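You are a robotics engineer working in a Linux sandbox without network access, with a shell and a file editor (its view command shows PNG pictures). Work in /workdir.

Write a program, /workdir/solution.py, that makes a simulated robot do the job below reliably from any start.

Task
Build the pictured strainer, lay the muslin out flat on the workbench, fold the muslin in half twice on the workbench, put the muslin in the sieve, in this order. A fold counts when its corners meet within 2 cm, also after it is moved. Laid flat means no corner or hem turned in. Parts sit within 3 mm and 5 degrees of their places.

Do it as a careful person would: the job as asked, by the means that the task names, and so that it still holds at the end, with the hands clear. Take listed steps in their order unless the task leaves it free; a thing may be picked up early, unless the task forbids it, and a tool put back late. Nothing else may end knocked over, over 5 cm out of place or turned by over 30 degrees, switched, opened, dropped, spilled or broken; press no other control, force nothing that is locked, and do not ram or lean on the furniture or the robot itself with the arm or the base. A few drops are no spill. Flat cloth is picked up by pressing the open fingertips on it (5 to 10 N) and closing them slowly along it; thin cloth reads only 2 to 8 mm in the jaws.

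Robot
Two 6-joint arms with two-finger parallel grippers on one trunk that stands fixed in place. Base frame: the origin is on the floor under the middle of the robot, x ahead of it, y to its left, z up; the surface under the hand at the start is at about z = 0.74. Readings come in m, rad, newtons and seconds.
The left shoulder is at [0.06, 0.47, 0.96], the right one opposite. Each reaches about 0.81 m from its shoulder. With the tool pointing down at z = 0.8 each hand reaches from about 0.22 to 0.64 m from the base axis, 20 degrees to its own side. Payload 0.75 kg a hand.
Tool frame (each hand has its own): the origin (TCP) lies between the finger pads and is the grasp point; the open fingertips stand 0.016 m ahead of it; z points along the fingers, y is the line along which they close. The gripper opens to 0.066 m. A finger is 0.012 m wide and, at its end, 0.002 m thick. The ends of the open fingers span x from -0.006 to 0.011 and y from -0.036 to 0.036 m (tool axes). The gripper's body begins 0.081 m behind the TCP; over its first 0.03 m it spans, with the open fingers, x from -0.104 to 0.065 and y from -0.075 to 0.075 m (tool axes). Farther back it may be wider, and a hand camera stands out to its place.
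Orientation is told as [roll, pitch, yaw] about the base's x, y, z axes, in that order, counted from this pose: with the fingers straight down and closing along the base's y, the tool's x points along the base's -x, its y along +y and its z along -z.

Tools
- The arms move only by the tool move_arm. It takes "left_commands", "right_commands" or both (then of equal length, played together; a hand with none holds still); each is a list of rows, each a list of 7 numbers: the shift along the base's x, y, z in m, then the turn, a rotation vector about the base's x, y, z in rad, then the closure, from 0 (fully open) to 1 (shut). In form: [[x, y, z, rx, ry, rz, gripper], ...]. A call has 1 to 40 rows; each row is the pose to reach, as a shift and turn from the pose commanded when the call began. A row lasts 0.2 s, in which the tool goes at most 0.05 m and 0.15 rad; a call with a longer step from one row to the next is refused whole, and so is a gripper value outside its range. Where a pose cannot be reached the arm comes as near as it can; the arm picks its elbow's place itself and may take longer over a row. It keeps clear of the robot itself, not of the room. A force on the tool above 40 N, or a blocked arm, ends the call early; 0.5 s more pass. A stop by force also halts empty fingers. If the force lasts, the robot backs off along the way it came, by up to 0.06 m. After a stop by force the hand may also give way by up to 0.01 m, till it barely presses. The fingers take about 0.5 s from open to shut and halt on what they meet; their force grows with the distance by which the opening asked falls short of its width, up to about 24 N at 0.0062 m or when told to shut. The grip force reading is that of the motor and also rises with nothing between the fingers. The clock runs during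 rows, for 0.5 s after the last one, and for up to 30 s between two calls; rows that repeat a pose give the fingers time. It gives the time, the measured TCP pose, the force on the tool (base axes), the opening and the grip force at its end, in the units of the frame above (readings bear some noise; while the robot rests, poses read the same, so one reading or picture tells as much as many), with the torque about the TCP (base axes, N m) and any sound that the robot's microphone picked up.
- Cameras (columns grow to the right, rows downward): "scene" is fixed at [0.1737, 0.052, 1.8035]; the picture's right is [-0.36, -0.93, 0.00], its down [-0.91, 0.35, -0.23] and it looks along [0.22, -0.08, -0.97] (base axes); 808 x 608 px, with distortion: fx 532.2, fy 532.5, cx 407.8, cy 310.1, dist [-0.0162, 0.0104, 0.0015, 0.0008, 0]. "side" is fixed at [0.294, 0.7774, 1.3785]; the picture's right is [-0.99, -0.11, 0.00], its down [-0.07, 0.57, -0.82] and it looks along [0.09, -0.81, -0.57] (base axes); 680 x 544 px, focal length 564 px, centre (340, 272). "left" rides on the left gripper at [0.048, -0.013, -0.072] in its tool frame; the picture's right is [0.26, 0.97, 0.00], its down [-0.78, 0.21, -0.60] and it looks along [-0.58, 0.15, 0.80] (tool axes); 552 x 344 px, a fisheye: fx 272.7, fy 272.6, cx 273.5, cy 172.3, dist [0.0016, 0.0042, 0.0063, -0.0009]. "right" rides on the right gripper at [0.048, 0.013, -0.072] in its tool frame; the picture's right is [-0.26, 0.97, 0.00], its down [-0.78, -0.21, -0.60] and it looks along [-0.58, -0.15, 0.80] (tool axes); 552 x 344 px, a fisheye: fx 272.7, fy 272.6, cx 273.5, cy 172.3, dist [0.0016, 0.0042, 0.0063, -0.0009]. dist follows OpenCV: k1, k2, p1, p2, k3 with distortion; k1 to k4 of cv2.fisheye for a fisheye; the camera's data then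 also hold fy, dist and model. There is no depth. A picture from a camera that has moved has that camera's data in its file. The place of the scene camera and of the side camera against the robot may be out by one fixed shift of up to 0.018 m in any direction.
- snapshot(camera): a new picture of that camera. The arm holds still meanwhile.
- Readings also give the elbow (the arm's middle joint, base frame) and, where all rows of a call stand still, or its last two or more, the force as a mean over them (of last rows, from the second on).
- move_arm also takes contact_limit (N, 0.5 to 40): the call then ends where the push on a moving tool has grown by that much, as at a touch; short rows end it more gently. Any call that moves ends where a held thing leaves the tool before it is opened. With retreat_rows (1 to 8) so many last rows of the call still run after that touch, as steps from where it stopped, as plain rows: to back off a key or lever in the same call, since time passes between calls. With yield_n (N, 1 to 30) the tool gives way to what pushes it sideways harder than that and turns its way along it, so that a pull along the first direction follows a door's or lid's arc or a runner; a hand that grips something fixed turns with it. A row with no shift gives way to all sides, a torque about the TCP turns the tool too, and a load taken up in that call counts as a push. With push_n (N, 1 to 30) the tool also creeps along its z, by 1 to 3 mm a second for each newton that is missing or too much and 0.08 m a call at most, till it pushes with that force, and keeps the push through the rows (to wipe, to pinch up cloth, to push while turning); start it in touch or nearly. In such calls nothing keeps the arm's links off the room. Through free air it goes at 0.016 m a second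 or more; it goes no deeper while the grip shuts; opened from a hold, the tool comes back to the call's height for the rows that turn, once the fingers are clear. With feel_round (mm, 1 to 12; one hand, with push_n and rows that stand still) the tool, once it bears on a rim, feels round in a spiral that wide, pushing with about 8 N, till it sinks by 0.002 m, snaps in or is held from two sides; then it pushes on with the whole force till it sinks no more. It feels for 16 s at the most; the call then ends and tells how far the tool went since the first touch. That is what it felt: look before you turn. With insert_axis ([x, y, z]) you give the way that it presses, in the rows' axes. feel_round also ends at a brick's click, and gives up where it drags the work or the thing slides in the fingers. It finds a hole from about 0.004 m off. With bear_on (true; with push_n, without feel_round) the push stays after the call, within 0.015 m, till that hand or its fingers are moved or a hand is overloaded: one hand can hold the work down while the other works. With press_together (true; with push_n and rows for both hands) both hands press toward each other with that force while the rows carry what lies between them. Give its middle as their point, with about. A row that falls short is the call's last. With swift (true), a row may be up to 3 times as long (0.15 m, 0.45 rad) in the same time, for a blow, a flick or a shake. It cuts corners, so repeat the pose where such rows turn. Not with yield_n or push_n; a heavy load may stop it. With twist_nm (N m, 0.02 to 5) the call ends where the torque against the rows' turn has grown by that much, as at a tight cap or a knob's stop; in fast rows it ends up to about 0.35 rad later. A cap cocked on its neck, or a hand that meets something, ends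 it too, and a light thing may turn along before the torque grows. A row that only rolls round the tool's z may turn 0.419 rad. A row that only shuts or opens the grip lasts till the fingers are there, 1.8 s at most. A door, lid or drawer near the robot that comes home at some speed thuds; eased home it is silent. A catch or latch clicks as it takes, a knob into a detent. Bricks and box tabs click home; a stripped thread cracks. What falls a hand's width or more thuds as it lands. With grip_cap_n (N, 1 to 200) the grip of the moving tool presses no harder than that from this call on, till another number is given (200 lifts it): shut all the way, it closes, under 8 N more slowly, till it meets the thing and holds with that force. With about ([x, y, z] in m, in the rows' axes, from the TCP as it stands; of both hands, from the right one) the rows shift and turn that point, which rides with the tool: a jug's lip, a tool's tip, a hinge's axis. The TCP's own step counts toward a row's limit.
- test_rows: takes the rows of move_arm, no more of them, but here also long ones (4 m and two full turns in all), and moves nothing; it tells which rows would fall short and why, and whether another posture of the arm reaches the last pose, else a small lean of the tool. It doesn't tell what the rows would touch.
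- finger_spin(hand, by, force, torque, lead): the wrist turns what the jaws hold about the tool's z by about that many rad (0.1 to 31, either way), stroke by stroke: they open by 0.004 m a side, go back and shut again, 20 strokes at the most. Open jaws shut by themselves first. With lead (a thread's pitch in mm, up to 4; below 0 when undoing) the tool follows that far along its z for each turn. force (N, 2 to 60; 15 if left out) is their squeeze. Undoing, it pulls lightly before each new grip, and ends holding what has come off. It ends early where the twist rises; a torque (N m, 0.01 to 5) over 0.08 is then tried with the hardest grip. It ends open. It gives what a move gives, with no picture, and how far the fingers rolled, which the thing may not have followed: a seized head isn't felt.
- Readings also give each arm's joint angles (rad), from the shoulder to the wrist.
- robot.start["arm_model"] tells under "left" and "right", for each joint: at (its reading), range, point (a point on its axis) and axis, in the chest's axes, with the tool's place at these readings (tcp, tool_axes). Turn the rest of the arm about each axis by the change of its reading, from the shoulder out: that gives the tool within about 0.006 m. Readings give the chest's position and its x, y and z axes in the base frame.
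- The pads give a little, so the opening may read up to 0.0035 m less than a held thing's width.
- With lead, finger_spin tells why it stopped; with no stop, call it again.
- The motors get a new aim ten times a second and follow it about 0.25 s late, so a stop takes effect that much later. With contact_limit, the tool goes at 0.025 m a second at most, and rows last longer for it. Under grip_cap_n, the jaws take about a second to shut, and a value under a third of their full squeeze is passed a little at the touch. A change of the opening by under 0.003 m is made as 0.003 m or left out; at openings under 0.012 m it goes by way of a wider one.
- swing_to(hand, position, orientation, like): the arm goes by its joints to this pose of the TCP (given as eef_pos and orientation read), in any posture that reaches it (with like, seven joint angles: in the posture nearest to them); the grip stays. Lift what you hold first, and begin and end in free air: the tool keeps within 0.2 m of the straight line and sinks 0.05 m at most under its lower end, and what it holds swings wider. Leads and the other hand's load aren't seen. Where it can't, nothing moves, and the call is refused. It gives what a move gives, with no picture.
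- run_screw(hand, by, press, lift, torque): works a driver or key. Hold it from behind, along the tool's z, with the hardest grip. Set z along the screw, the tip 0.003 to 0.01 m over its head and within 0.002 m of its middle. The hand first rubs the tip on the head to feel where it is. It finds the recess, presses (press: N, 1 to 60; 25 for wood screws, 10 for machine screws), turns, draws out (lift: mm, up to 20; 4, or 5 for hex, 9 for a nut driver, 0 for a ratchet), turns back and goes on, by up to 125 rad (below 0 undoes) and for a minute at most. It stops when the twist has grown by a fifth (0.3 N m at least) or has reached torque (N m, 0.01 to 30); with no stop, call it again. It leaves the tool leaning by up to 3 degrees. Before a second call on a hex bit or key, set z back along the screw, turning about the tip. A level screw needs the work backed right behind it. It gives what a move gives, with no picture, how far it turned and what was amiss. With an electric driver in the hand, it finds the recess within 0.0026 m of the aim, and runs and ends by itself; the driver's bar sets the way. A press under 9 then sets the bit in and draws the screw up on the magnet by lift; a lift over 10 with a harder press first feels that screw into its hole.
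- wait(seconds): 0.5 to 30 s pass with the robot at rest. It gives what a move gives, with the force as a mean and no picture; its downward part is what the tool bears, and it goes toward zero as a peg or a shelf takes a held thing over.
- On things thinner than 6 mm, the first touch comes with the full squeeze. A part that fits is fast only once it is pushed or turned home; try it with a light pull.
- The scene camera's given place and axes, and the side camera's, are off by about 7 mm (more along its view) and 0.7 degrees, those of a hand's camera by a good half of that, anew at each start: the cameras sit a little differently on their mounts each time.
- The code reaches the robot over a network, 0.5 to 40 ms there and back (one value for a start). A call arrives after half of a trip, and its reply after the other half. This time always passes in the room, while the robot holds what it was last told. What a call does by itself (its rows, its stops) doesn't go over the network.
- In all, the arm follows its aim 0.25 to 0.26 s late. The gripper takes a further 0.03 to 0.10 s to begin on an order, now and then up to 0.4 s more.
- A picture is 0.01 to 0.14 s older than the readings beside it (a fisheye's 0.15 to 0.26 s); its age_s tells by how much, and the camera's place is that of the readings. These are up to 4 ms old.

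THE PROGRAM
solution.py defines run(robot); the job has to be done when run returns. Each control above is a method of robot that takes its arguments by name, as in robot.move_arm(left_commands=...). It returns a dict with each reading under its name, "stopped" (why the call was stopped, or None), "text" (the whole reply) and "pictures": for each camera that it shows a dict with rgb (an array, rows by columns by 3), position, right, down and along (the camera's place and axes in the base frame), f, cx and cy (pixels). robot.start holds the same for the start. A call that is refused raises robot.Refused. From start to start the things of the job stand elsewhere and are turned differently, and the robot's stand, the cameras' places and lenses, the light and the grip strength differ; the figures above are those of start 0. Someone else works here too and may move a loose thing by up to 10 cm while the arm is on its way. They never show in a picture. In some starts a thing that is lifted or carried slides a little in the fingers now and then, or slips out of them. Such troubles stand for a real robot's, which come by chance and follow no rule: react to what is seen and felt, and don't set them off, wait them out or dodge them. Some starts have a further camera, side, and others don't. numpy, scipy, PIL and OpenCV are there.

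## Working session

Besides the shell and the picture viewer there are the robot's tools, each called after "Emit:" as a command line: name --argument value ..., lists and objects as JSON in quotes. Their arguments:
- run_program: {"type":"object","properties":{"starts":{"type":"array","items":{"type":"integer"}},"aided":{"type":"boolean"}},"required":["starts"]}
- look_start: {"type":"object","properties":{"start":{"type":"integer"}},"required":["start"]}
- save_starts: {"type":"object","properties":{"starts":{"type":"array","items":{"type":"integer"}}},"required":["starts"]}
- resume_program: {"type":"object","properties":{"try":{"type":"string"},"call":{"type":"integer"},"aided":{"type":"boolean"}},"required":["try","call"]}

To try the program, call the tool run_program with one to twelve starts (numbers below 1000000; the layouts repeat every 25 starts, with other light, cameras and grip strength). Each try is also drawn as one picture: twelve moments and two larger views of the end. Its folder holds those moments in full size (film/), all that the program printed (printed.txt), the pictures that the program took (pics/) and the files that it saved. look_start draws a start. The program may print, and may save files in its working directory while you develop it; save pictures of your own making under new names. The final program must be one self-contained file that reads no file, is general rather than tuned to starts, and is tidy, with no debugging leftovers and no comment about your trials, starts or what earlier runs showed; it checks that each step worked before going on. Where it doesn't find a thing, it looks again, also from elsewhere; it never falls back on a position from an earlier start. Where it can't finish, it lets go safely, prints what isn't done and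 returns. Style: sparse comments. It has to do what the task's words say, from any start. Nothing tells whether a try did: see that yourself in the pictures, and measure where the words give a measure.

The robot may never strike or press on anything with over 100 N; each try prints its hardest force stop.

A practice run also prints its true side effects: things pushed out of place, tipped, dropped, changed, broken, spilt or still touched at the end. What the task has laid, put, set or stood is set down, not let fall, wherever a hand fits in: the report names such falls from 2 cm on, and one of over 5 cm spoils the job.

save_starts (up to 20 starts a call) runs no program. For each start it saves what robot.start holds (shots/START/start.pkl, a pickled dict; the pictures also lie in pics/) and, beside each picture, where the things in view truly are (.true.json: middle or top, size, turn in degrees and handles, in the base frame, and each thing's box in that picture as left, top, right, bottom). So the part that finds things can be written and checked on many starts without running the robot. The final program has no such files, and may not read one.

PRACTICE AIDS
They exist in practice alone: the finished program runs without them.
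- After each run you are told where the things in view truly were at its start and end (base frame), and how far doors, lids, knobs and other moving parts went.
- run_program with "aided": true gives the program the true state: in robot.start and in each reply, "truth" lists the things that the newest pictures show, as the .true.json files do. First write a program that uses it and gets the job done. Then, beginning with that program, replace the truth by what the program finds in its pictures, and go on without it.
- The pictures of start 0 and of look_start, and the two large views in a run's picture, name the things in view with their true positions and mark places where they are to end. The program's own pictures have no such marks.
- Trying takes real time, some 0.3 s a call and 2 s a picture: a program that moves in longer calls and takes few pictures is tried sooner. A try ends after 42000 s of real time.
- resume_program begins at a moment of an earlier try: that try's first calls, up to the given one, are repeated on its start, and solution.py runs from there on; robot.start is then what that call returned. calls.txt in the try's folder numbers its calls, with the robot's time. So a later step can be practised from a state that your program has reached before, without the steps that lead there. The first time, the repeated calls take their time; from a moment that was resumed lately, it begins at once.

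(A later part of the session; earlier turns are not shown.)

```bash
cd /workdir && cat src/cloth.py src/reach.py src/job.py
```

```text
SIDE = 0.272


def cross(a, b):
    return a[..., 0] * b[..., 1] - a[..., 1] * b[..., 0]


def turned(v, a):
    return v @ spin(2, a)[:2, :2].T


def line_through(points):
    fit = cv2.fitLine(np.float32(points * 1000), cv2.DIST_L1, 0, 0.01, 0.01).ravel().astype(float)
    return fit[2:] / 1000, fit[:2]


def meeting(first, second):
    (p, d), (q, e) = first, second
    return p + d * cross(q - p, e) / (cross(d, e) or 1e-9)


def creamy(view):
    """How much each pixel looks like the muslin rather than the bench, the wood or the robot."""
    a, b, light = tints(view).transpose(2, 0, 1)
    return ramp(a, 0.04, 0.18) * ramp(a - 0.5 * b, 0.44, 0.36) * ramp(light - 3 * b, -1.1, -0.7)


def green(view):
    return ramp(tints(view)[..., 0], 0.13, 0.07)


def largest(mask):
    labels, n = ndimage.label(cv2.morphologyEx(mask.astype(np.uint8), cv2.MORPH_OPEN, np.ones((3, 3), np.uint8)))
    return ndimage.binary_fill_holes(labels == 1 + np.argmax(np.bincount(labels.ravel())[1:])) if n else None


class Corner:
    """A point of a silhouette, the direction into the cloth, the outline's turn there, and the slant at which to pinch it."""

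    def __init__(self, p, inward, turn=np.pi / 2, slant=0.0):
        self.p, self.inward, self.turn, self.slant = p, inward, turn, slant

    def slanted(self, slant):
        return Corner(self.p, self.inward, self.turn, slant)


class Patch:
    """The muslin's silhouette, as an anticlockwise line of points a millimetre apart; free marks those beside bare bench."""

    def __init__(self, plan, mask, bare):
        self.plan, self.mask, self.bare, self.area = plan, np.float32(mask), np.float32(bare * ~mask), mask.sum() * plan.step ** 2
        self.middle = plan.world(np.argwhere(mask).mean(0)[::-1])
        rim = max(cv2.findContours(mask.astype(np.uint8), cv2.RETR_EXTERNAL, cv2.CHAIN_APPROX_NONE)[0], key=len)[:, 0]
        rim = ndimage.gaussian_filter1d(plan.world(rim), 1.5, axis=0, mode='wrap')
        rim = rim if cross(rim, np.roll(rim, -1, 0)).sum() > 0 else rim[::-1]
        rim = np.vstack([rim, rim[:1]])
        run = np.r_[0, np.cumsum(norm(np.diff(rim, axis=0)))]
        self.rim = np.stack([np.interp(np.arange(0, run[-1], 0.001), run, rim[:, k]) for k in (0, 1)], -1)
        self.along = unit(np.roll(self.rim, -4, 0) - np.roll(self.rim, 4, 0))
        outside = self.rim + 0.005 * self.along[:, ::-1] * [1, -1]
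        self.free = sample(self.bare, plan.cell(outside)[None], cv2.BORDER_CONSTANT)[0] > 0.5

    def corners(self, n=15, least=0.5):
        back, ahead = np.roll(self.rim, n, 0) - self.rim, np.roll(self.rim, -n, 0) - self.rim
        turn = np.arctan2(cross(-back, ahead), np.sum(-back * ahead, -1))
        peaks = np.flatnonzero((turn == ndimage.maximum_filter1d(turn, 2 * n - 5, mode='wrap')) & (turn > least))
        return [Corner(self.rim[i], unit(unit(back[i]) + unit(ahead[i])), turn[i]) for i in peaks]

    def edge(self, a, b, reach, trim=0.15):
        """The points of the outline that run along the middle of a line."""
        way = unit(b - a)
        share = (self.rim - a) @ way / norm(b - a)
        return self.rim[self.free & (np.abs(share - 0.5) < 0.5 - trim) & (np.abs(cross(way, self.rim - a)) < reach) & (self.along @ way > 0.8)]

    def quad(self, first):
        """Where the four sides would meet if they ran on straight, anticlockwise from the corner that lies furthest one way."""
        box = cv2.boxPoints(cv2.minAreaRect(np.float32(self.rim * 1000))).astype(float) / 1000
        box = box if cross(box[1] - box[0], box[2] - box[1]) > 0 else box[::-1]
        box, lines = np.roll(box, -np.argmax(box @ first), 0), []
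        for a, b in zip(box, np.roll(box, -1, 0)):
            points = self.edge(a, b, 0.05)
            lines.append(line_through(points if len(points) > 30 else np.array([a, b])))
        return np.array([meeting(lines[k], lines[k - 1]) for k in range(4)])

    def square(self, first):
        """The square that the cloth would fill if it lay flat, anticlockwise from the corner that lies furthest one way."""
        rim, out = self.rim[::3], self.along[::3, ::-1] * [1, -1]

        def place(axis):
            s = rim @ axis
            ends = s.min() + SIDE / 2, s.max() - SIDE / 2
            middles = np.arange(min(ends) - 0.02, max(ends) + 0.02, 0.002)
            beyond = np.abs(s - middles[:, None]) - SIDE / 2
            score = np.sum((np.abs(out @ axis) > 0.97) * (1 - 0.2 * out @ first) * np.exp(-(beyond / 0.004) ** 2) - (beyond > 0.007), 1)
            return score.max(), middles[np.argmax(score)] * axis

        angles = np.radians(np.arange(180))
        scores, middles = zip(*map(place, toward(angles).T))
        k = np.argmax(np.add(scores[:90], scores[90:]))
        middle, axes = middles[k] + middles[k + 90], SIDE / 2 * toward(angles[[k, k + 90]]).T

        def shape(x):
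            return np.array([[1 + x[3], x[5] + x[2]], [x[5] - x[2], 1 + x[4]]]) @ axes

        def beyond(x):
            return (np.abs((rim - middle - x[:2]) @ inv(shape(x))).max(1) - 1) * SIDE / 2

        x, _ = solve(beyond, np.zeros(6), [0.01, 0.01, 0.05, 0.01, 0.01, 0.006], np.full(len(rim), 8e3), 0.005)
        box = middle + x[:2] + np.array([[1, 1], [-1, 1], [-1, -1], [1, -1]]) @ shape(x)
        return np.roll(box, -np.argmax(box @ first), 0)

    def align(self, box, reach, turn=1e-4, sides=(0, 1, 2, 3)):
        """A box moved so that some of its sides lie on the outline."""
        rows, misses, middle = [np.zeros(3)], [0.0], box.mean(0)
        for k in sides:
            points, normal = self.edge(box[k], box[k - 3], reach, 0.07), turned(unit(box[k - 3] - box[k]), np.pi / 2)
            rows += [[*normal, cross(p - middle, normal)] for p in points]
            misses += list((points - box[k]) @ normal)
        x, rows = np.zeros(3), np.array(rows)
        for scale in (reach, 0.005):
            x, _ = solve(lambda x: rows @ x - misses, x, [reach / 2, reach / 2, turn], np.full(len(rows), 2e4), scale)
        return middle + x[:2] + turned(box - middle, x[2])

    def flaws(self, box, reach=SIDE / 2):
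        """For each corner of a box, the side of a square as large as what the cloth lacks or has too much near it."""
        cells = np.stack(np.meshgrid(*[np.arange(-0.02, reach, 0.001)] * 2), -1)
        depth, out = cells.min(-1), []
        for k, p in enumerate(box):
            sides = box[[k - 1, k - 3]] - p
            filled, bare = (sample(layer, self.plan.cell(p + cells @ unit(sides))) for layer in (self.mask, self.bare))
            wrong = bare * (depth > 0.003 + 0.02 * cells.max(-1)) + filled * (depth < -0.005)
            out.append(0.001 * np.sqrt(np.sum(wrong * np.all(cells < norm(sides) / 2, -1))))
        return np.array(out)

    def tip(self, p, inward):
        """The outermost point of the outline along a line through p."""
        return Corner(self.rim[np.argmin((self.rim - p) @ inward + 0.7 * np.abs(cross(inward, self.rim - p)))], inward)

    def tips(self, quad):
        return [self.tip(p, unit(unit(quad[k - 1] - p) + unit(quad[k - 3] - p))) for k, p in enumerate(quad)]

    def bluntness(self, corner):
        """How far a corner stays short of where the hems on either side of it would meet."""
        around = np.roll(self.rim, -np.argmin(norm(self.rim - corner.p)), 0)
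        return (corner.p - meeting(line_through(around[18:50]), line_through(around[-50:-18]))) @ corner.inward

    def confirm(self, corner):
        """A corner from another picture, as this one has it if it shows it well."""
        seen = self.tip(corner.p, corner.inward)
        around = np.argmin(norm(self.rim - seen.p)) + np.arange(-5, 6)
        close = norm(seen.p - corner.p) < (0.012 if corner.turn == np.pi / 2 else 0.006)
        return Corner(seen.p, corner.inward, corner.turn, corner.slant) if close and self.free[around % len(self.free)].mean() > 0.7 else corner


# The hand as boxes in the tool's frame: fingers, knuckles, rail, both camera mounts and wrist.
HAND_BOXES = np.array([[[-0.011, -0.024, -0.025], [0.011, 0.024, -0.005]], [[-0.022, -0.05, -0.081], [0.022, 0.05, -0.03]],
                       [[-0.037, -0.075, -0.115], [0.037, 0.075, -0.081]], [[0.0, -0.028, -0.1], [0.066, 0.028, -0.06]],
                       [[-0.108, -0.03, -0.14], [0.0, 0.03, -0.078]], [[-0.04, -0.045, -0.24], [0.04, 0.045, -0.115]]])
HAND_CORNERS = np.array([[box[i, 0], box[j, 1], box[k, 2]] for box in HAND_BOXES for i in (0, 1) for j in (0, 1) for k in (0, 1)])


def tilted(yaw, tilt):
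    """Orientations with the fingers turned by yaw about the vertical and then swung out by the level vector tilt."""
    yaw, tilt = np.atleast_1d(yaw), np.atleast_2d(tilt)
    return rot(at(tilt[:, ::-1] * [1, -1], 0.0)) @ rot(yaw[:, None] * UP) @ DOWN


def yaw_and_tilt(T):
    tilt = unit(T[:2, 2]) * np.arccos(np.clip(-T[2, 2], -1, 1))
    return heading(DOWN @ tilted(0.0, tilt)[0].T @ -T[:3, 0]), tilt


def tip_of(T):
    return apply(T, [0, 0, TIP])


def rocked(T, e, angle):
    """T turned about its fingertips so that the finger on the side of e goes down."""
    R = rot(angle * np.cross(UP, e)) @ T[:3, :3]
    return frame(R, tip_of(T) - TIP * R[:, 2])


def span_at(height):
    """How far out from the shoulder the wrist gets at a height above it."""
    steep = HIGH[1] + KINK - 0.02
    drop = UPPER * np.cos(steep) - height
    hanging = UPPER * np.sin(steep) + np.sqrt(np.maximum(FORE ** 2 - drop ** 2, 0))
    return np.where(drop > 0.04, hanging, np.sqrt(np.maximum(0.596 ** 2 - height ** 2, 0)))


def gap_to(T, points):
    local = apply(inv(T), points[norm(points - T[:3, 3]) < 0.3])[:, None]
    beyond = np.maximum(HAND_BOXES[:, 0] - local, local - HAND_BOXES[:, 1])
    return (norm(np.maximum(beyond, 0)) + np.minimum(beyond.max(-1), 0)).min(initial=1.0)


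def clearance(T, points):
    """How far a hand stays from the bench, from the robot's own stand and from some points."""
    x, _, z = apply(T, HAND_CORNERS[8:]).T
    return min(gap_to(T, points), z.min() - BENCH + 0.004, np.maximum(x - 0.172, z - 0.89).min())


def forearms_gap(arms, poses):
    lines = [np.linspace(*arm.chain(arm.ik(T))[0][1:], 9) for arm, T in zip(arms, poses)]
    return min(gap_to(poses[0], lines[1]) - 0.04, gap_to(poses[1], lines[0]) - 0.04, norm(lines[0][:, None] - lines[1]).min() - 0.08)


def hand_gaps(first, second):
    """For all pairs of two hands' poses, the widest gap that a plane between them leaves."""
    line = second[0, :3, 3] - first[0, :3, 3]
    if norm(line[:2]) > 0.4:
        return np.ones((len(first), len(second)))
    turn, rise = (a.ravel() for a in np.meshgrid(heading(line) + np.arange(-0.9, 1, 0.3), np.arange(-0.9, 1, 0.225)))
    normals = at((toward(turn) * np.cos(rise)).T, np.sin(rise))
    a, b = (np.float32((HAND_CORNERS @ T[:, :3, :3].transpose(0, 2, 1) + T[:, None, :3, 3]) @ normals.T) for T in (first, second))
    return (b.min(1)[None] - a.max(1)[:, None]).max(-1)


class Wish:
    """A place for the fingertips with the yaw and tilt that would suit best.

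    With level the closing line stays level; work gives the poses that the hand will take there, which must be free too."""

    def __init__(self, tip, yaw, tilt, level=False, last=None, turns=(-1.2, 1.2), flip=False, work=lambda T: [T]):
        self.tip, self.yaw, self.tilt = tip, yaw, np.asarray(tilt, float)
        self.level, self.last, self.turns, self.flip, self.work = level, last, turns, flip, work


class Hands:
    """Leads the fingertips along paths, turning and leaning the hands as reach and obstacles demand."""

    def __init__(self, rig, obstacles):
        self.rig, self.obstacles = rig, obstacles

    def options(self, arm, wish):
        """Poses for a wish with their costs and shortfalls, the cheapest first."""
        bearing, tilt = arm.bearing(wish.tip), wish.tilt
        yaw = np.clip(wish.yaw, bearing - 2.75, bearing + 2.75)
        step = 0.1 if wish.level else 0.2
        yaws = yaw + step * np.arange(round(wish.turns[0] / step), round(wish.turns[1] / step) + 1)
        yaws = np.r_[yaws, [bearing] * int(yaws[0] < bearing < yaws[-1]), *[yaws + a for a in (-np.pi, np.pi) if wish.flip]]
        yaws = yaws[np.abs(yaws - bearing) < 2.8]
        if wish.level:
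            yaws, leans = (g.ravel() for g in np.meshgrid(yaws, np.arange(-0.95, 0.96, 0.05)))
            tilts = toward(yaws).T * leans[:, None]
        else:
            tilts = [lean * toward(bearing + np.arange(-1.2, 1.21, 0.2)).T for lean in np.arange(0.1, 1.7, 0.1)]
            tilts += [tilt + r * toward(np.arange(8) * np.pi / 4).T for r in (0.1, 0.25)]
            tilts = np.vstack([tilt, [0, 0], *tilts] + ([wish.last[1]] if wish.last else []))
            yaws, tilts = np.repeat(yaws, len(tilts)), np.tile(tilts, (len(yaws), 1))
        R = tilted(yaws, tilts)
        pads = wish.tip - TIP * R[:, :, 2] + 0.005 * np.abs(R[:, 2, :1]) * UP
        wrist = pads - R @ (PAD + [0, 0, HAND]) - arm.shoulder
        short = np.maximum(norm(wrist[:, :2]) - np.minimum(span_at(wrist[:, 2] - 0.035 * wish.level), span_at(wrist[:, 2]) - 0.012 * wish.level), 0)
        pads -= short[:, None] * at(unit(wrist[:, :2]), 0.0)
        cost = np.abs(wrap(yaws - yaw, np.pi)) + 0.6 * (np.abs(yaws - yaw) > np.pi / 2) + norm(tilts - tilt) + 100 * short + arm.awkward(R, pads)
        if wish.last:
            cost += 0.5 * np.abs(yaws - wish.last[0]) + 0.7 * norm(tilts - wish.last[1])
        best = np.argsort(cost)[:400]
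        poses = np.tile(np.eye(4), (len(best), 1, 1))
        poses[:, :3, :3], poses[:, :3, 3] = R[best], pads[best]
        return cost[best], poses, short[best]

    def stances(self, wishes, strict=False):
        """Poses for one or both hands that keep clear of things and of each other."""
        arms = self.rig.arms
        costs, poses, shorts = zip(*(self.options(arm, wishes[arm]) if arm in wishes else (np.zeros(1), arm.pose[None], np.zeros(1)) for arm in arms))
        gaps = hand_gaps(*poses)
        total, rooms = costs[0][:, None] + costs[1] + 200 * np.maximum(0.014 - gaps, 0), {}
        while True:
            pair = np.unravel_index(np.argmin(total), total.shape)
            chosen = [poses[0][pair[0]], poses[1][pair[1]]]
            if not np.isfinite(total[pair]):
                raise Failure('a place is out of reach')
            fresh = [k for k, arm in enumerate(arms) if arm in wishes and (arm, pair[k]) not in rooms]
            for k in fresh:
                work = wishes[arms[k]].work(chosen[k])
                room = rooms[arms[k], pair[k]] = min(min(clearance(T, self.obstacles), float(arms[k].reaches(T))) for T in work)
                cost = 40 * max(0.012 - room, 0) + 300 * max(0.004 - room, 0) + 2 * (room <= 0) if arms[k].reaches(chosen[k]) else np.inf
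                (total.T if k else total)[pair[k]] += cost
            if not fresh:
                if pair in rooms or len(rooms) > 900:
                    break
                rooms[pair] = forearms_gap(arms, chosen)
                total[pair] += 200 * max(0.012 - rooms[pair], 0)
        self.cost = total[pair]
        self.why = gaps[pair], [(shorts[k][pair[k]], rooms.get((arm, pair[k]))) for k, arm in enumerate(arms)]
        if strict and (gaps[pair] < 0.007 or any(shorts[k][pair[k]] > 0.003 or rooms.get((arm, pair[k]), 1) < 0.001 for k, arm in enumerate(arms))):
            raise Failure('a place is out of reach')
        return {arm: T for arm, T in zip(arms, chosen) if arm in wishes}

    def route(self, routes):
        """Each route lists places for the fingertips and ends in a pose; gives poses in which the hands turn evenly on the way."""
        places = {arm: np.array([arm.tip, *way, tip_of(T)]) for arm, (way, T) in routes.items()}
        marks = np.r_[0, np.cumsum(np.max([norm(np.diff(p, axis=0)) for p in places.values()], 0) + 1e-6)]
        times = np.concatenate([[0]] + [np.linspace(a, b, int(np.ceil((b - a) / 0.04)) + 1)[1:] for a, b in zip(marks, marks[1:])])
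        steps = [{arm: arm.pose for arm in routes}] + [{arm: T for arm, (_, T) in routes.items()}] * (len(times) - 1)

        def attitude(arm, T):
            yaw, tilt = yaw_and_tilt(T)
            return np.r_[arm.bearing(T[:3, 3]) + wrap(yaw - arm.bearing(T[:3, 3])), tilt]

        def swept(A, B):
            return [between(A, B, t) for t in (0, 0.35, 0.7)]

        def wish(arm, i, neighbour, careful):
            first, final, last = (attitude(arm, steps[k][arm]) for k in (0, -1, neighbour))
            now = first + np.clip(1.4 * times[i] / marks[-1] - 0.15, 0, 1) * (final - first)
            now += 0.6 * careful * (last - now)
            return Wish(np.array([np.interp(times[i], marks, c) for c in places[arm].T]), now[0], now[1:], last=(last[0], last[1:]),
                        work=lambda T: swept(T, steps[neighbour][arm]) if careful else [T])

        inner = range(1, len(times) - 1)
        for i in inner:
            steps[i] = self.stances({arm: wish(arm, i, i - 1, False) for arm in routes})
        for side in (1, -1):
            for i in inner[::-side]:
                tight = {arm: min(clearance(T, self.obstacles) for T in swept(steps[i][arm], steps[i + side][arm])) < 0.002 for arm in routes}
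                if any(tight.values()):
                    steps[i] = self.stances({arm: wish(arm, i, i + side, tight[arm]) for arm in routes})
        return {arm: [step[arm] for step in steps[1:]] for arm in routes}

    def travel(self, routes, step=0.04, **options):
        return self.rig.move(self.route(routes), step, **options)


class Job:
    def __init__(self, robot):
        self.rig = Rig(robot)
        self.left, self.right = self.rig.arms
        self.stand = self.board = None

    def rest(self, arm):
        return frame(rotz(arm.side * 0.2) @ DOWN, [0.22, arm.side * 0.55, 1.1])

    def park(self, *arms):
        arms = [arm for arm in arms or self.rig.arms if apart(arm.pose, self.rest(arm))[0] > 0.03 or not arm.synced]
        paths = {arm: [shifted(arm.pose, max(1.0 - arm.p[2], 0) * UP), self.rest(arm)] for arm in arms if arm.synced or arm.p[2] < 0.97}
        if paths:
            self.rig.move(paths, step=0.048)
        for arm in arms:
            if not arm.synced:
                self.rig.swing(arm, self.rest(arm))

    def calibrate(self):
        for _ in range(3):
            self.park()
            self.rig.scene_pose = None
            scene = self.rig.look()
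            stand, seen = find_stand(scene)
            if seen < 0.45:
                continue
            survey = Survey(self.rig, scene, stand)
            for arm in self.rig.arms:
                good = survey.calibrate(arm)
                self.park(arm)
                if not good:
                    break
            else:
                self.stand, self.board = survey.part(0, survey.x), survey.part(1, survey.x)
                self.survey = survey
                return
        raise Failure('the drip stand was not found')

    def relocate(self):
        """Parks the hands and follows the stand and the board if they have been moved."""
        self.park()
        view = self.rig.look()
        near = locate(view, STAND_EDGES, flat(self.stand), BOARD, 0.009, 0.06)
        stand, seen = near if near[1] > 0.55 else max(near, find_stand(view), key=lambda fit: fit[1])
        if seen > 0.4 and norm(apply(stand, STAND_EDGES.points) - apply(self.stand, STAND_EDGES.points)).max() > 0.003:
            self.stand = stand
        board, sure = locate(view, BOARD_EDGES, flat(self.board), BOARD, 0.009, 0.06)
        if sure < 0.5:
            board, sure = locate(view, BOARD_EDGES, flat(self.stand @ BOARD_FROM_STAND), BOARD, 0.03, 0.15)
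        trace_build('relocate', seen, sure, (stand - self.stand)[:2, 3] * 1000, (board - self.board)[:2, 3] * 1000)
        if sure > 0.5 and apart(board, self.board)[0] > 0.003:
            self.board = board
```

```bash
cd /workdir && cat src/build.py
```

```text
RACK = [(-0.126, w) for w in (-0.15, -0.09, -0.03, 0.03)]
SEAT = BOARD + 0.111
DEPTH = SOCKET_TOP - SOCKET_FLOOR
CORNERS = ((1, -1), (1, 1), (-1, -1), (-1, 1))
GRIP = 0.049
LEVEL = [0.01, 0.01, 0.0015, 0.006, 0.006, 0.05]
RING = Outline.join([circle(DEPTH * UP, 0.0111, RISE, 48), circle(DEPTH * UP, 0.0168, STEP, 48)])


def leaning(p, yaw, lean):
    return frame(spin(2, yaw) @ spin(1, -lean) @ DOWN, p)


def strain_at(arm, T, rise):
    """How awkward it is for an arm to work at a pose and above it: stretched out, or with its wrist nearly straight."""
    cost = 0.0
    for P in (T, shifted(T, rise * UP)):
        q = arm.ik(P)
        if not arm.reaches(P, 0.03) or q[4] < 0.33:
            return np.inf
        cost = max(cost, 0.7 * (0.95 - q[2]), 0.5 * (0.6 - q[4]))
    return cost


def plumb(T, p):
    """T stood upright at p by the least turn."""
    axis = np.cross(T[:3, 2], UP)
    return frame(rot(unit(axis) * np.arcsin(min(norm(axis), 1))) @ T[:3, :3], p)


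def sieve_hull(T):
    return apply(T, np.vstack([square(SIEVE, z, STEP).points for z in (0, SIEVE_TALL)]))


class Builder:
    def __init__(self, job):
        self.job, self.rig = job, job.rig
        self.planted, self.racked = [], list(RACK)

    def slot(self, place):
        return apply(self.job.board, [*place, 0])

    def socket(self, corner):
        return apply(self.job.stand, [corner[0] * SOCKET, corner[1] * SOCKET, SOCKET_FLOOR])

    def behind_legs(self, view, hidden):
        for corner in self.planted:
            cover(view, leg_hull(frame(np.eye(3), self.socket(corner))), hidden)
        return hidden

    def see_held_leg(self, view, arm, held):
        """The leg's pose in the hand, where it may have slid or pivoted about the closing line."""
        across = unit(np.cross([0, 1, 0], held[:3, 2]))
        leg = arm.pose @ frame(np.column_stack([across, np.cross(held[:3, 2], across), held[:3, 2]]), held[:3, 3])
        fits = []
        for shift, slide, pivot in ((0.002, 0.007, 0.04), (0.007, 0.025, 0.3)):
            fits.append(fit_leg(view, leg, inv(held)[2, 3], (shift, 0.002), slide, (0.04, pivot)))
            if fits[0][1] > 0.8:
                break
        leg, seen = fits[0] if fits[-1][1] < fits[0][1] + 0.1 else fits[-1]
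        return inv(arm.pose) @ leg, seen

    def see_ring(self, view, floor, hidden, span):
        ring, seen = settle_on(view, RING, frame(np.eye(3), floor), [0.003] * 2 + [1e-5] * 4, [(span, 0.0005)] * 2 + [FIXED] * 4, hidden, (3, 2))
        return ring[:3, 3], seen

    def see_socket(self, view, corner, hidden, span):
        """Where the hand's camera has a socket's floor, or None."""
        middle = [corner[0] * SOCKET, corner[1] * SOCKET, SOCKET_FLOOR]
        pivot = frame(np.eye(3), middle)
        grid = [(span, 0.0015), (span, 0.0015), FIXED, FIXED, FIXED, (4 * span, 0.012)]
        both = Outline.join([STAND_EDGES.moved(inv(pivot)), RING])
        rough, share = settle_on(view, both, self.job.stand @ pivot, [0.01, 0.01, 0.0005, 0.003, 0.003, 0.05], grid, self.behind_legs(view, hidden))
        floor, seen = self.see_ring(view, rough[:3, 3], hidden, 0.0015)
        trace_build('  socket', view.number, round(share, 2), round(seen, 2), (rough[:3, 3] - self.socket(corner)) * 1000)
        if share + seen < 0.8:
            return None
        self.job.stand = level(flat(rough @ inv(pivot)), BOARD)
        return floor if seen > 0.4 else rough[:3, 3]

    def things(self, but=None):
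        """Points on the legs that stand about."""
        feet = [self.socket(c) for c in self.planted] + [self.slot(p) for p in self.racked if p != but]
        return np.reshape([p + z * UP for p in feet for z in (0.04, 0.06, 0.08, 0.1, 0.115)], (-1, 3))

    def best_yaw(self, arm, foot, lean, things):
        """Cost and yaw of the best way to have a leaning hand round a leg that stands at a place."""
        ways = [(np.inf, 0.0)]
        for aside in np.arange(-1.0, 1.01, 0.2):
            T = leaning(foot + GRIP * UP, arm.bearing(foot) + aside, lean)
            cost = strain_at(arm, T, 0.09)
            if np.isfinite(cost):
                room = min(clearance(shifted(T, z * UP), things) for z in (0, 0.02))
                ways.append((cost + 0.2 * abs(aside) + 30 * max(0.02 - room, 0), arm.bearing(foot) + aside))
        return min(ways)

    def plan_leg(self, corner):
        """Arm, place in the rack, lean and yaw for taking a leg to a socket."""
        ways = []
        for arm in self.rig.arms:
            for lean in np.arange(0.1, 0.8, 0.06):
                cost = self.best_yaw(arm, self.socket(corner), lean, self.things())[0] + 0.5 * lean + 2 * max(lean - 0.45, 0)
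                for place in self.racked * bool(np.isfinite(cost)):
                    more, yaw = self.best_yaw(arm, self.slot(place), lean, self.things(place))
                    ways.append((cost + 0.5 * more, arm, place, lean, yaw))
        best = min(ways, key=lambda way: way[0], default=[np.inf])
        if not np.isfinite(best[0]):
            raise Failure('no leg is in reach for one of the sockets')
        trace_build('corner', corner, best[1].name, round(best[3], 2), self.rig.clock, best[0])
        return best[1:]

    def clear_off(self, arm, width=0.046):
        self.rig.jaws({arm: width})
        self.rig.go(arm, shifted(arm.pose, max(BOARD + LEG + 0.03 - arm.p[2], 0.01) * UP))

    def take_leg(self, arm, foot, yaw, lean):
        """Grips a standing leg and lifts it; gives its pose in the hand."""
        rig, leg = self.rig, frame(rotz(yaw), foot)
        above = leaning(foot + (LEG + 0.03) * UP, yaw, lean)
        rig.go(arm, shifted(arm.pose, max(above[2, 3] - arm.p[2], 0) * UP), above, step=0.048, grip=0.35)
        for span in (0.012, 0.004):
            view = rig.look(arm)
            leg, seen = fit_leg(view, leg, 0.0, (span, span), 0.004, (0.0, 0.0), 0.012)
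            if seen < 0.6:
                askew = fit_leg(view, frame(rotz(yaw), foot), 0.006, (0.004, 0.004), 0.004, (0.24, 0.24), 0.012)
                leg, seen = askew if askew[1] > seen + 0.08 else (leg, seen)
            trace_build('  leg seen', round(seen, 2), (leg[:3, 3] - foot) * 1000)
            if seen < 0.45:
                return None
            grasp = leaning(at(apply(leg, GRIP * UP), foot[2] + GRIP), yaw, lean)
            if apart(arm.pose, grasp)[0] > 0.002:
                rig.go(arm, shifted(grasp, max(arm.p[2] - grasp[2, 3], 0) * UP), grasp, step=0.025)
        rig.jaws({arm: 0}, 3)
        if not 0.014 < arm.width < 0.022:
            return None
        held = inv(arm.pose) @ leg
        held = nudge([0, 0, 0, np.arctan(held[1, 2] / held[2, 2]), 0, 0]) @ held
        held[1, 3] = 0
        rig.go(arm, shifted(arm.pose, 0.025 * UP), step=0.012)
        return held

    def survey_socket(self, arm, held, corner, lean):
        """Holds the leg over or beside its socket, where the hand's camera sees the ring; gives the socket's floor."""
        rig, floor = self.rig, self.socket(corner)
        cost, yaw = self.best_yaw(arm, floor, lean, self.things())
        if not np.isfinite(cost):
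            return None
        view = rig.look(arm)
        hidden = cover(view, leg_hull(arm.pose @ held), fingers(view))
        over = plumb(level([0, 0, yaw - yaw_and_tilt(arm.pose)[0]]) @ arm.pose @ held, floor + 0.052 * UP) @ inv(held)

        def merit(T):
            pixels = view.project(apply(arm.pose @ inv(T), RING.points + floor))
            return np.mean(view.inside(pixels, 8) & (sample(hidden, pixels[None])[0] == 0)) - 4 * apart(T, over)[0]

        spots = [shifted(over, rotz(yaw) @ [a, b, 0]) for a in np.arange(-0.03, 0.021, 0.01) for b in np.arange(-0.03, 0.031, 0.01)]
        spot = max((T for T in spots if arm.reaches(T, 0.02) and gap_to(T, self.things()) > 0.014), key=merit, default=over)
        path = np.linspace((arm.pose @ held)[:3, 3], (spot @ held)[:3, 3], 30)
        crowded = norm((path[:, None] - self.things())[..., :2]).min(initial=1.0) < 0.045
        lifted = shifted(arm.pose, max(BOARD + (LEG + 0.025 if crowded else 0.065) - path[0, 2], 0) * UP)
        rig.go(arm, lifted, shifted(spot, ((lifted - spot)[2, 3] if crowded else 0.008) * UP), spot)
        view = rig.look(arm)
        return self.see_socket(view, corner, cover(view, leg_hull(arm.pose @ held), fingers(view)), 0.012)

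    def align_leg(self, arm, held, floor, aside, corner):
        """Brings the held leg plumb over a socket, with an offset; gives its pose in the hand and the pose it is to have."""
        leg = plumb(arm.pose @ held, floor)
        self.rig.go(arm, *(shifted(leg, z * UP) @ inv(held) for z in (0.052, DEPTH + 0.016)), step=0.02)
        for k in range(7):
            view = self.rig.look(arm)
            held, seen = self.see_held_leg(view, arm, held)
            if arm.width < 0.014 or seen < 0.4:
                return None
            now = arm.pose @ held
            ring, sure = self.see_ring(view, floor, cover(view, leg_hull(now), fingers(view)), 0.005)
            floor = ring if sure > 0.45 else floor
            leg, off = plumb(now, floor + aside), now[:3, 3] - floor - aside
            trace_build('  hover', view.number, round(seen, 2), round(sure, 2), 'off', off * 1000, 'held', held[:3, 3] * 1000, 'tilt', np.degrees(now[:2, 2]), dev_leg(self, view, corner))
            if k == 6 or (norm(off[:2]) < 0.0006 + 0.0001 * k and DEPTH + 0.002 < off[2] < DEPTH + 0.013 and norm(now[:2, 2]) < 0.02):
                return held, leg
            self.rig.ease_down(arm, shifted(leg, (DEPTH + 0.007) * UP) @ inv(held))

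    def sink_leg(self, arm, held, leg):
        """Works the held leg down with a light, circling push, since a hard one wedges it; gives how high its foot stays."""
        def height():
            return (arm.pose @ held - leg)[2, 3]

        for _ in range(4):
            top = height()
            radius = np.array([-0.004, 0.002] if top > DEPTH - 0.006 else [-0.002, 0.001])
            helix = [[*toward(0.9 * k) * radius * min(0.5 + k / 10, 1, 14 - k), max(top - 0.002 - 0.0005 * k, 0)] for k in range(15)]
            self.rig.play({arm: [shifted(leg, rotz(arm.bearing(arm.p)) @ d) @ inv(held) for d in helix]}, forces={arm: [-1.5 * UP] * 15})
            held = self.see_held_leg(self.rig.look(arm), arm, held)[0]
            trace_build('  felt', (arm.pose @ held - leg)[:3, 3] * 1000)
            if height() < 0.006 or top - height() < 0.002:
                break
        return height()

    def insert_leg(self, arm, held, corner, lean):
        """Gets the held leg's foot into a socket; gives the pose that it is to have and its height above that, or None if it is lost."""
        for aside in (DEV_ASIDE[len(self.planted)], 0.0, 0.0015, -0.0015, 0.0, 0.003, -0.003, 0.0):
            floor = self.survey_socket(arm, held, corner, lean)
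            if floor is None and arm.width > 0.014:
                self.job.relocate()
            aside *= at(toward(arm.bearing(arm.p)), 0.0)
            aligned = floor is not None and self.align_leg(arm, held, floor, aside, corner)
            if arm.width < 0.014:
                return None
            if aligned:
                held, leg = aligned
                self.rig.go(arm, shifted(leg, (DEPTH - 0.01) * UP) @ inv(held), step=0.004, gain=0)
                trace_build('  probe', (arm.pose @ held - leg)[:3, 3] * 1000)
                height = self.sink_leg(arm, held, shifted(leg, -aside))
                if height < DEPTH - 0.005:
                    return shifted(leg, -aside), height
                self.rig.go(arm, shifted(leg, (DEPTH + 0.016) * UP) @ inv(held), step=0.008)
        raise Failure('a leg does not go into its socket')

    def plant_leg(self, arm, held, corner, lean):
        rig, inserted = self.rig, self.insert_leg(arm, held, corner, lean)
        if inserted is None:
            return False
        leg, height = inserted
        for k in range(3):
            rig.jaws({arm: 0.026}, 2)
            if height < 0.009 or k == 2:
                break
            T, seen = fit_leg(rig.look(arm), shifted(leg, height / 2 * UP), DEPTH, (0.005, 0.005), height / 2 + 0.004, (0.1, 0.1), DEPTH)
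            trace_build('  caged', round(seen, 2), (T - leg)[2, 3] * 1000)
            if seen < 0.5 or T[2, 3] - leg[2, 3] < 0.007:
                break
            rig.jaws({arm: 0}, 2)
            height = self.sink_leg(arm, inv(arm.pose) @ T, leg)
        self.clear_off(arm)
        return self.stands(arm, leg)

    def stands(self, arm, leg):
        """Whether a leg stands at its place, as the hand's camera has it from above or from further back."""
        middle, back = apply(leg, LEG / 2 * UP), -toward(arm.bearing(arm.p))
        for away in (0.0, 0.13, 0.18):
            if away:
                self.rig.go(arm, shifted(arm.pose, 0.02 * UP), peer(arm, middle + at(away * back, 0.2), middle))
            T, seen = fit_leg(self.rig.look(arm), leg, 0.0, (0.004 + 0.02 * away,) * 2, 0.025, (0.06, 0.06), DEPTH)
            trace_build('  planted', round(seen, 2), (T[:3, 3] - leg[:3, 3]) * 1000, np.degrees(T[:2, 2]), away)
            if seen > 0.6 and abs(T[2, 3] - leg[2, 3]) < 0.015 and away >= DEV['away']:
                return True
        return False

    def legs(self):
        missed = []
        while len(self.planted) < 4:
            corner = CORNERS[len(self.planted)]
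            arm, place, lean, yaw = self.plan_leg(corner)
            self.job.park(self.rig.other(arm))
            held = self.take_leg(arm, self.slot(place), yaw, lean)
            if held is not None or missed.count(place) > 1:
                self.racked.remove(place)
            if held is not None and self.plant_leg(arm, held, corner, lean):
                self.planted.append(corner)
            else:
                missed.append(place)
                self.clear_off(arm)
                self.job.relocate()

    def see_sieve(self, view, T, grid, sigma, hidden):
        return settle_on(view, sieve_outline(apply(inv(T), view.eye)), T, sigma, grid, hidden, (6, 4, 3, 2))

    def sieve_grips(self, sieve):
        """Ways to carry the sieve by a wall: cost, arm, its pose in the sieve, and the sieve's quarter turns on the legs."""
        seat = shifted(self.job.stand, (SEAT - BOARD) * UP)
        legs = np.array([self.socket(c)[:2] for c in self.planted])
        for arm in self.rig.arms:
            for wall in range(4):
                for yaw in (0, np.pi):
                    local = quarter(wall) @ frame(rotz(yaw), [0, SIEVE - SIEVE_WALL / 2, SIEVE_TALL - 0.003])
                    for k in range(4):
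                        ends = [sieve @ local, seat @ quarter(k) @ local]
                        twist = [abs(wrap(heading(T[:, 0]) - arm.bearing(T[:3, 3]))) for T in ends]
                        if max(twist) < 1.4 and norm(legs - ends[0][:2, 3]).min() > 0.11:
                            for lean in np.arange(0, 0.8, 0.06):
                                hand = leaning(np.zeros(3), 0, lean)
                                cost = 0.5 * strain_at(arm, ends[0] @ hand, 0.15) + strain_at(arm, ends[1] @ hand, 0.05)
                                yield cost + 0.6 * lean + 0.1 * sum(twist) + 0.3 * apart(*ends)[1], arm, local @ hand, k

    def watch(self, arms, sieve, span):
        """Poses of the sieve and the stand from the scene camera and some hands' cameras together."""
        views = [self.rig.look(arm) for arm in arms] + [self.rig.look()]
        masks = [fingers(view) for view in views]
        grid = [(span, 0.002)] * 3 + [(4 * span, 0.015)] * 2 + [FIXED]
        sieve, _ = self.see_sieve(views[0], sieve, grid, [0.005] * 3 + [0.03] * 3, masks[0])
        stand, sights = self.job.stand, []
        for k, (view, mask) in enumerate(zip(views, masks)):
            def eye(x, k=k, view=view):
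                return inv(view.pose @ nudge(x[9 + 6 * k:15 + 6 * k]))

            def base(x, eye=eye):
                return eye(x) @ stand @ level(x[6:9])

            under = cover(view, sieve_hull(sieve), mask.copy())
            sights += [(view, sieve_outline(apply(inv(sieve), view.eye)), mask, lambda x, eye=eye: eye(x) @ sieve @ nudge(x)),
                       (view, STAND_EDGES, self.behind_legs(view, under.copy()), base)]
            if view.fisheye:
                sights.append((view, legs_outline(apply(inv(stand), view.eye)), under, base))
        sigma = [0.005] * 3 + [0.03] * 3 + [0.003, 0.003, 0.02] + ([0.002] * 3 + [0.008] * 3) * len(arms) + [0.0005] * 6
        x, _, found = refine(sights, np.zeros(len(sigma)), sigma, (6, 4, 3, 2))
        self.job.stand = stand @ level(x[6:9])
        self.counts = [len(f[0]) for f in found]
        self.view = views[-1]
        return sieve @ nudge(x)

    def misplaced(self, sieve):
        """How far each of the sieve's holes is from its place on the legs."""
        seat = shifted(self.job.stand, (SEAT - BOARD) * UP)
        seat = seat @ quarter(round(heading((inv(seat) @ sieve)[:, 0]) / (np.pi / 2)))
        holes = at(np.array(CORNERS) * SOCKET, 0.0)
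        E = inv(seat) @ sieve
        trace_build('  watch', self.view.number, self.counts, 'off', (sieve - seat)[:3, 3] * 1000, np.degrees(rotvec(E[:3, :3])), dev_sieve(self, self.view))
        return seat, apply(sieve, holes) - apply(seat, holes)

    def take_sieve(self):
        """Grips the sieve by a wall; gives the arm, its pose in the sieve, and the sieve's quarter turns on the legs."""
        rig = self.rig
        sieve, seen = find_sieve(rig.look())
        cost, arm, local, turns = min(self.sieve_grips(sieve), key=lambda way: way[0], default=[np.inf] * 4)
        if not np.isfinite(cost):
            return None
        trace_build('sieve', seen, arm.name, cost, local[:3, 3], turns, rig.clock)
        rig.go(arm, shifted(sieve @ local, 0.17 * UP), shifted(sieve @ local, 0.1 * UP), step=0.048, grip=0.45)
        for height in (0.032, 0.0):
            view = rig.look(arm)
            new, seen = self.see_sieve(view, sieve, [(0.012, 0.001), (0.012, 0.001), FIXED, FIXED, FIXED, (0.036, 0.006)], LEVEL, fingers(view))
            trace_build('  seen', seen, (new - sieve)[:3, 3] * 1000, np.degrees(rotvec(new[:3, :3] @ sieve[:3, :3].T)))
            if seen < (0.28 if apart(new, sieve)[0] < 0.004 + 0.1 * height else 0.48):
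                break
            sieve = new
            rig.go(arm, shifted(sieve @ local, (arm.pose - sieve @ local)[2, 3] * UP), shifted(sieve @ local, height * UP), step=0.01 + height / 2)
            if rig.halted:
                break
        else:
            rig.jaws({arm: 0}, 3)
            trace_build('  width', arm.width)
            if 0.004 < arm.width < 0.013:
                return arm, inv(sieve) @ arm.pose, turns
        self.clear_off(arm, 0.036)
        return None

    def lower_sieve(self, arms, local, aside):
        """Lines the held sieve up over the legs and works it down part of the way; gives its seat, its offsets and the hand's pose in it."""
        arm = arms[1]
        for i in range(6):
            sieve = self.watch(arms, arm.pose @ inv(local), 0.004 if i else 0.008)
            seat, off = self.misplaced(sieve)
            local = inv(sieve) @ arm.pose
            if norm((off - aside)[:, :2]).max() < 0.0015 + 0.0002 * i and np.ptp(off[:, 2]) < 0.004 and off[:, 2].max() < 0.04:
                break
            self.rig.ease_down(arm, shifted(seat, aside + 0.033 * UP) @ local)
        goal = shifted(seat, aside + 0.005 * UP)
        self.rig.go(arm, goal @ local, step=0.005, gain=0)
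        for radius in (0.0035, 0.006, 0.0):
            sieve = self.watch(arms, arm.pose @ inv(local), 0.008)
            seat, off = self.misplaced(sieve)
            if off[:, 2].max() < 0.013 or not radius:
                return seat, off, inv(sieve) @ arm.pose
            circling = [level(radius * min(k / 4, 1, 5 - k / 4) * np.r_[toward(0.9 * k), 4 * np.sin(0.55 * k)]) for k in range(1, 21)]
            self.rig.play({arm: [goal @ T @ local for T in circling]}, gain=0)

    def mount_sieve(self, arm, local, turns):
        """Sets the held sieve on the legs while the other hand's camera watches; tells whether it sits."""
        rig, stand, watcher = self.rig, self.job.stand, self.rig.other(arm)
        rig.go(arm, shifted(arm.pose, 0.03 * UP), shifted(arm.pose, 0.16 * UP), step=0.02)
        if arm.width < 0.004:
            self.clear_off(arm)
            return False
        post = peer(watcher, apply(stand, [-0.26, 0.2 * watcher.side, 0.26]), apply(stand, [0, 0, 0.07]))
        rig.move({arm: [shifted(stand, (SEAT - BOARD + 0.048) * UP) @ quarter(turns) @ local], watcher: [post]})
        for k in range(9):
            if arm.width < 0.004:
                break
            seat, off, local = self.lower_sieve((watcher, arm), local, 0.003 * (k > 0) * at(toward(1.4 + 2.4 * k), 0.0) + DEV['sieve'])
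            if off[:, 2].max() < 0.013:
                rig.go(arm, shifted(seat, -0.001 * UP) @ local, step=0.005, gain=0)
                rig.jaws({arm: 0.036}, 2)
                rig.go(arm, shifted(arm.pose, 0.08 * UP))
                sieve = self.watch((watcher, arm), seat, 0.006)
                seat, off = self.misplaced(sieve)
                if np.abs(off[:, 2]).max() < 0.009 and norm(off[:, :2]).max() < 0.008:
                    return True
                rig.go(arm, sieve @ local, step=0.025)
                rig.jaws({arm: 0}, 3)
            rig.go(arm, shifted(arm.pose, 0.025 * UP), shifted(seat, 0.04 * UP) @ local, step=0.01)
        else:
            raise Failure('the sieve does not go on the legs')
        self.clear_off(arm)
        return False

    def sieve(self):
        for _ in range(8):
            self.job.relocate()
            hold = self.take_sieve()
            if hold and self.mount_sieve(*hold):
                self.job.park()
                trace_build('  end', dev_sieve(self, self.rig.look()), [dev_leg(self, None, c)[1:] for c in CORNERS])
                return
        raise Failure('the sieve is not on the legs')
```

```bash
cd /workdir && for s in 25 26 28 30 31 35 38 41 43 46; do echo "== $s"; grep -E "FOLD|RAW|HELD2|END|DOWN|UP|half|scooped|FAIL|DONE" runs/066_start$s/log.txt | tr -s ' ' | cut -c1-130; done
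```

```text
== 25
 half [2 0] seen [ 18 13 -2 -259] off [11 -1 9 0] # 104
RAW1 386 L [17 -6] R [7 8] z [ 1 14 3 1] # 113
HELD2 406 [28 10] [18 -6] [ 6 -56] [ 13 -67] z [ 1 16 41 12] gap 68 69 # 122
RAW2 408 [28 10] [18 -5] [ 1 -6] [ 2 -7] z [ 1 15 33 37] gap 19 37 # 124
FOLD2 425 [39 13] [5 0] [-5 -1] [-3 -1] z [ 1 10 16 16] gap 10 16 # 125
 scooped 2.7 [-8 3 3] [ 9 4 -15] [ 19 2 -16] [ 16 -2 -16] # 132
UP 464 [ -8 -49] [-1 10] [-3 7] [1 6] z [365 388 397 395] gap 10 33 # 134
DOWN 472 [213 237] [-13 12] [-21 13] [-20 7] z [151 170 173 175] gap 25 33 # 137
END 477 [-42 44] [-14 7] [-23 3] [-23 2] z [145 161 164 165] gap 23 31 # 139
DONE True
== 26
FAIL Slip() [('run', 2614), ('first_fold', 2259), ('drape', 2106), ('draw', 2043), ('lead', 2039)]
== 28
 half [24 0] seen [ 22 33 -11 -238] off [15 -1 15 5] # 117
 half [10 1] seen [ 15 29 -15 -242] off [15 1 15 6] # 118
RAW1 494 L [18 -3] R [-8 8] z [12 11 12 1] # 127
HELD2 514 [26 30] [17 -6] [ 41 -15] [ 5 -48] z [10 7 17 41] gap 49 57 # 136
RAW2 516 [26 30] [17 -6] [20 13] [ 6 -24] z [10 7 17 19] gap 40 40 # 138
FOLD2 534 [29 26] [ 20 -10] [13 17] [ 7 -23] z [ 1 2 9 11] gap 40 40 # 139
 scooped 2.5 [ 13 1 -16] [-2 -4 -4] [ 0 -3 -33] [14 -9 2] # 146
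UP 568 [ 12 -50] [13 -4] [ 9 22] [ 18 -51] z [392 378 392 272] gap 74 141 # 148
DOWN 576 [214 222] [15 -4] [ 8 11] [ 34 -73] z [169 163 187 152] gap 88 95 # 151
END 582 [-65 38] [16 -2] [ 6 20] [ 43 -80] z [144 145 150 153] gap 107 107 # 153
DONE False
== 30
 half [2 0] seen [ 9 1 11 -272] off [10 -3 8 -1] # 90
RAW1 280 L [-1 -3] R [-3 6] z [ 1 17 3 1] # 99
HELD2 299 [22 -7] [ 0 -2] [ 5 -34] [ 12 -50] z [ 1 17 52 44] gap 51 67 # 108
RAW2 301 [22 -7] [-5 2] [-6 13] [ 1 13] z [ 1 9 14 12] gap 14 19 # 110
FOLD2 317 [ 25 -10] [-5 4] [-4 13] [-1 13] z [ 1 6 10 10] gap 14 16 # 111
 scooped 2.6 [ 5 0 12] [20 2 -5] [ 19 -3 -17] [ 21 -7 -18] # 118
UP 356 [-13 -57] [-2 -1] [5 4] [6 4] z [375 397 407 408] gap 9 34 # 120
DOWN 364 [137 204] [-13 8] [-14 13] [-15 13] z [146 160 172 175] gap 20 35 # 123
END 369 [-53 19] [-17 9] [-22 18] [-24 17] z [144 149 153 154] gap 29 31 # 125
DONE True
== 31
 half [4 7] seen [ -16 -14 -15 -284] off [-22 -10 3 -8] # 115
RAW1 376 L [35 10] R [14 17] z [-4 1 2 1] # 124
HELD2 396 [-36 -32] [29 11] [36 -9] [ 24 -65] z [-2 3 43 14] gap 76 77 # 133
RAW2 398 [-36 -32] [26 11] [20 14] [12 17] z [-2 1 9 9] gap 28 28 # 135
FOLD2 415 [-32 -28] [26 11] [19 14] [14 18] z [0 1 6 7] gap 28 28 # 136
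 scooped 2.7 [30 19 -7] [ 8 5 -21] [ 16 2 -25] [ 21 -1 -30] # 143
UP 450 [ -9 -88] [14 21] [12 22] [10 23] z [390 380 389 396] gap 26 27 # 145
DOWN 458 [186 230] [25 3] [17 1] [12 0] z [160 177 183 188] gap 25 31 # 148
END 464 [-87 34] [24 15] [16 17] [ 9 16] z [144 144 148 150] gap 29 29 # 150
DONE True
== 35
 half [0 0] seen [ 15 4 11 -269] off [ 1 1 2 -1] # 102
RAW1 371 L [ 7 -15] R [-7 4] z [1 2 6 1] # 111
HELD2 390 [13 1] [ 3 -13] [ -8 -42] [ 9 -65] z [ 1 2 42 20] gap 66 69 # 120
RAW2 392 [13 1] [ 3 -12] [-3 -5] [ 4 -6] z [ 1 1 28 29] gap 12 29 # 122
FOLD2 409 [21 0] [ 5 -14] [-8 2] [-2 -1] z [ 1 1 10 15] gap 21 23 # 123
 scooped 2.9 [ 9 3 -12] [ 5 1 -3] [ 19 0 -24] [ 15 -3 -24] # 130
UP 447 [-16 -35] [ 0 -5] [0 2] [5 4] z [397 388 412 409] gap 10 25 # 132
DOWN 454 [137 219] [ 2 -6] [-9 5] [-3 3] z [164 156 176 177] gap 16 25 # 135
END 460 [-53 47] [ 6 -11] [-10 2] [-5 -1] z [144 145 153 157] gap 21 22 # 137
DONE True
== 38
 half [5 0] seen [ 13 21 -7 -249] off [10 1 6 0] # 98
RAW1 325 L [-1 -5] R [-7 13] z [ 1 13 16 1] # 107
HELD2 344 [ 7 18] [-2 -3] [9 1] [ 19 -63] z [ 1 12 21 10] gap 65 66 # 116
RAW2 346 [ 7 18] [-3 -2] [-6 7] [10 8] z [ 1 12 5 23] gap 16 25 # 118
FOLD2 363 [11 17] [-3 3] [-6 11] [ 6 10] z [ 1 5 3 14] gap 12 18 # 119
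 scooped 10.9 [ 1 12 11] [15 6 3] [18 7 -5] [ 10 -5 -23] # 126
 scooped 2.5 [-6 16 21] [6 1 5] [11 2 -3] [ 2 -1 -25] # 135
 scooped 2.8 [-8 1 24] [ 4 5 16] [17 7 10] [ 22 -4 -15] # 144
FAIL Slip() [('run', 2615), ('endgame', 2594), ('pick_up', 2387)]
== 41
 half [31 2] seen [ -4 27 -20 -244] off [16 -2 10 -1] # 106
 half [27 4] seen [ -14 25 -16 -246] off [16 3 -9 5] # 107
 half [30 3] seen [ -12 26 -18 -245] off [18 2 -3 3] # 108
RAW1 351 L [-24 1] R [-4 18] z [ 1 11 13 1] # 117
FAIL Slip() [('run', 2615), ('endgame', 2593), ('second_fold', 2289), ('folded', 2282)]
== 43
 half [7 0] seen [ 19 9 6 -263] off [13 0 7 2] # 98
RAW1 331 L [0 5] R [2 8] z [ 2 8 10 1] # 107
HELD2 350 [25 7] [-4 5] [ 8 -52] [ 10 -57] z [ 3 8 37 9] gap 64 65 # 116
RAW2 352 [25 7] [-5 4] [3 5] [7 0] z [ 1 7 21 27] gap 13 27 # 118
FOLD2 369 [36 10] [-7 5] [-2 9] [-1 3] z [ 2 5 8 14] gap 9 12 # 119
 scooped 3.9 [6 1 1] [18 0 -2] [ 13 5 -14] [15 -1 -9] # 127
UP 418 [-13 -41] [-2 -4] [ 0 10] [2 4] z [377 389 392 390] gap 14 18 # 129
DOWN 426 [194 275] [-12 1] [-4 12] [-8 3] z [156 161 168 166] gap 14 17 # 132
END 431 [-55 38] [-8 2] [-3 9] [-6 0] z [144 150 146 153] gap 9 12 # 134
DONE True
== 46
 half [0 0] seen [ 20 7 11 -264] off [ 7 -1 3 0] # 101
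RAW1 322 L [-5 3] R [4 2] z [5 1 2 1] # 110
HELD2 341 [27 3] [-10 4] [ 10 -48] [ 11 -59] z [ 5 1 39 38] gap 66 76 # 119
RAW2 342 [27 3] [-12 5] [ 9 15] [ 6 -7] z [ 5 1 22 17] gap 23 31 # 121
FOLD2 359 [39 4] [-13 5] [ 5 18] [ 5 -2] z [ 4 1 19 10] gap 22 28 # 122
 scooped 3.9 [4 5 4] [17 9 5] [ 9 2 -18] [1 2 0] # 129
 scooped 2.4 [ 4 2 -2] [15 2 -5] [ 7 3 -25] [-3 2 -9] # 140
UP 457 [ -6 -43] [-3 -5] [ 5 16] [5 9] z [374 385 391 374] gap 22 24 # 142
DOWN 465 [146 209] [-10 0] [ 1 14] [7 5] z [153 158 173 159] gap 18 24 # 145
END 470 [-55 30] [-7 3] [ 0 18] [9 6] z [145 145 159 151] gap 18 23 # 147
DONE True
```

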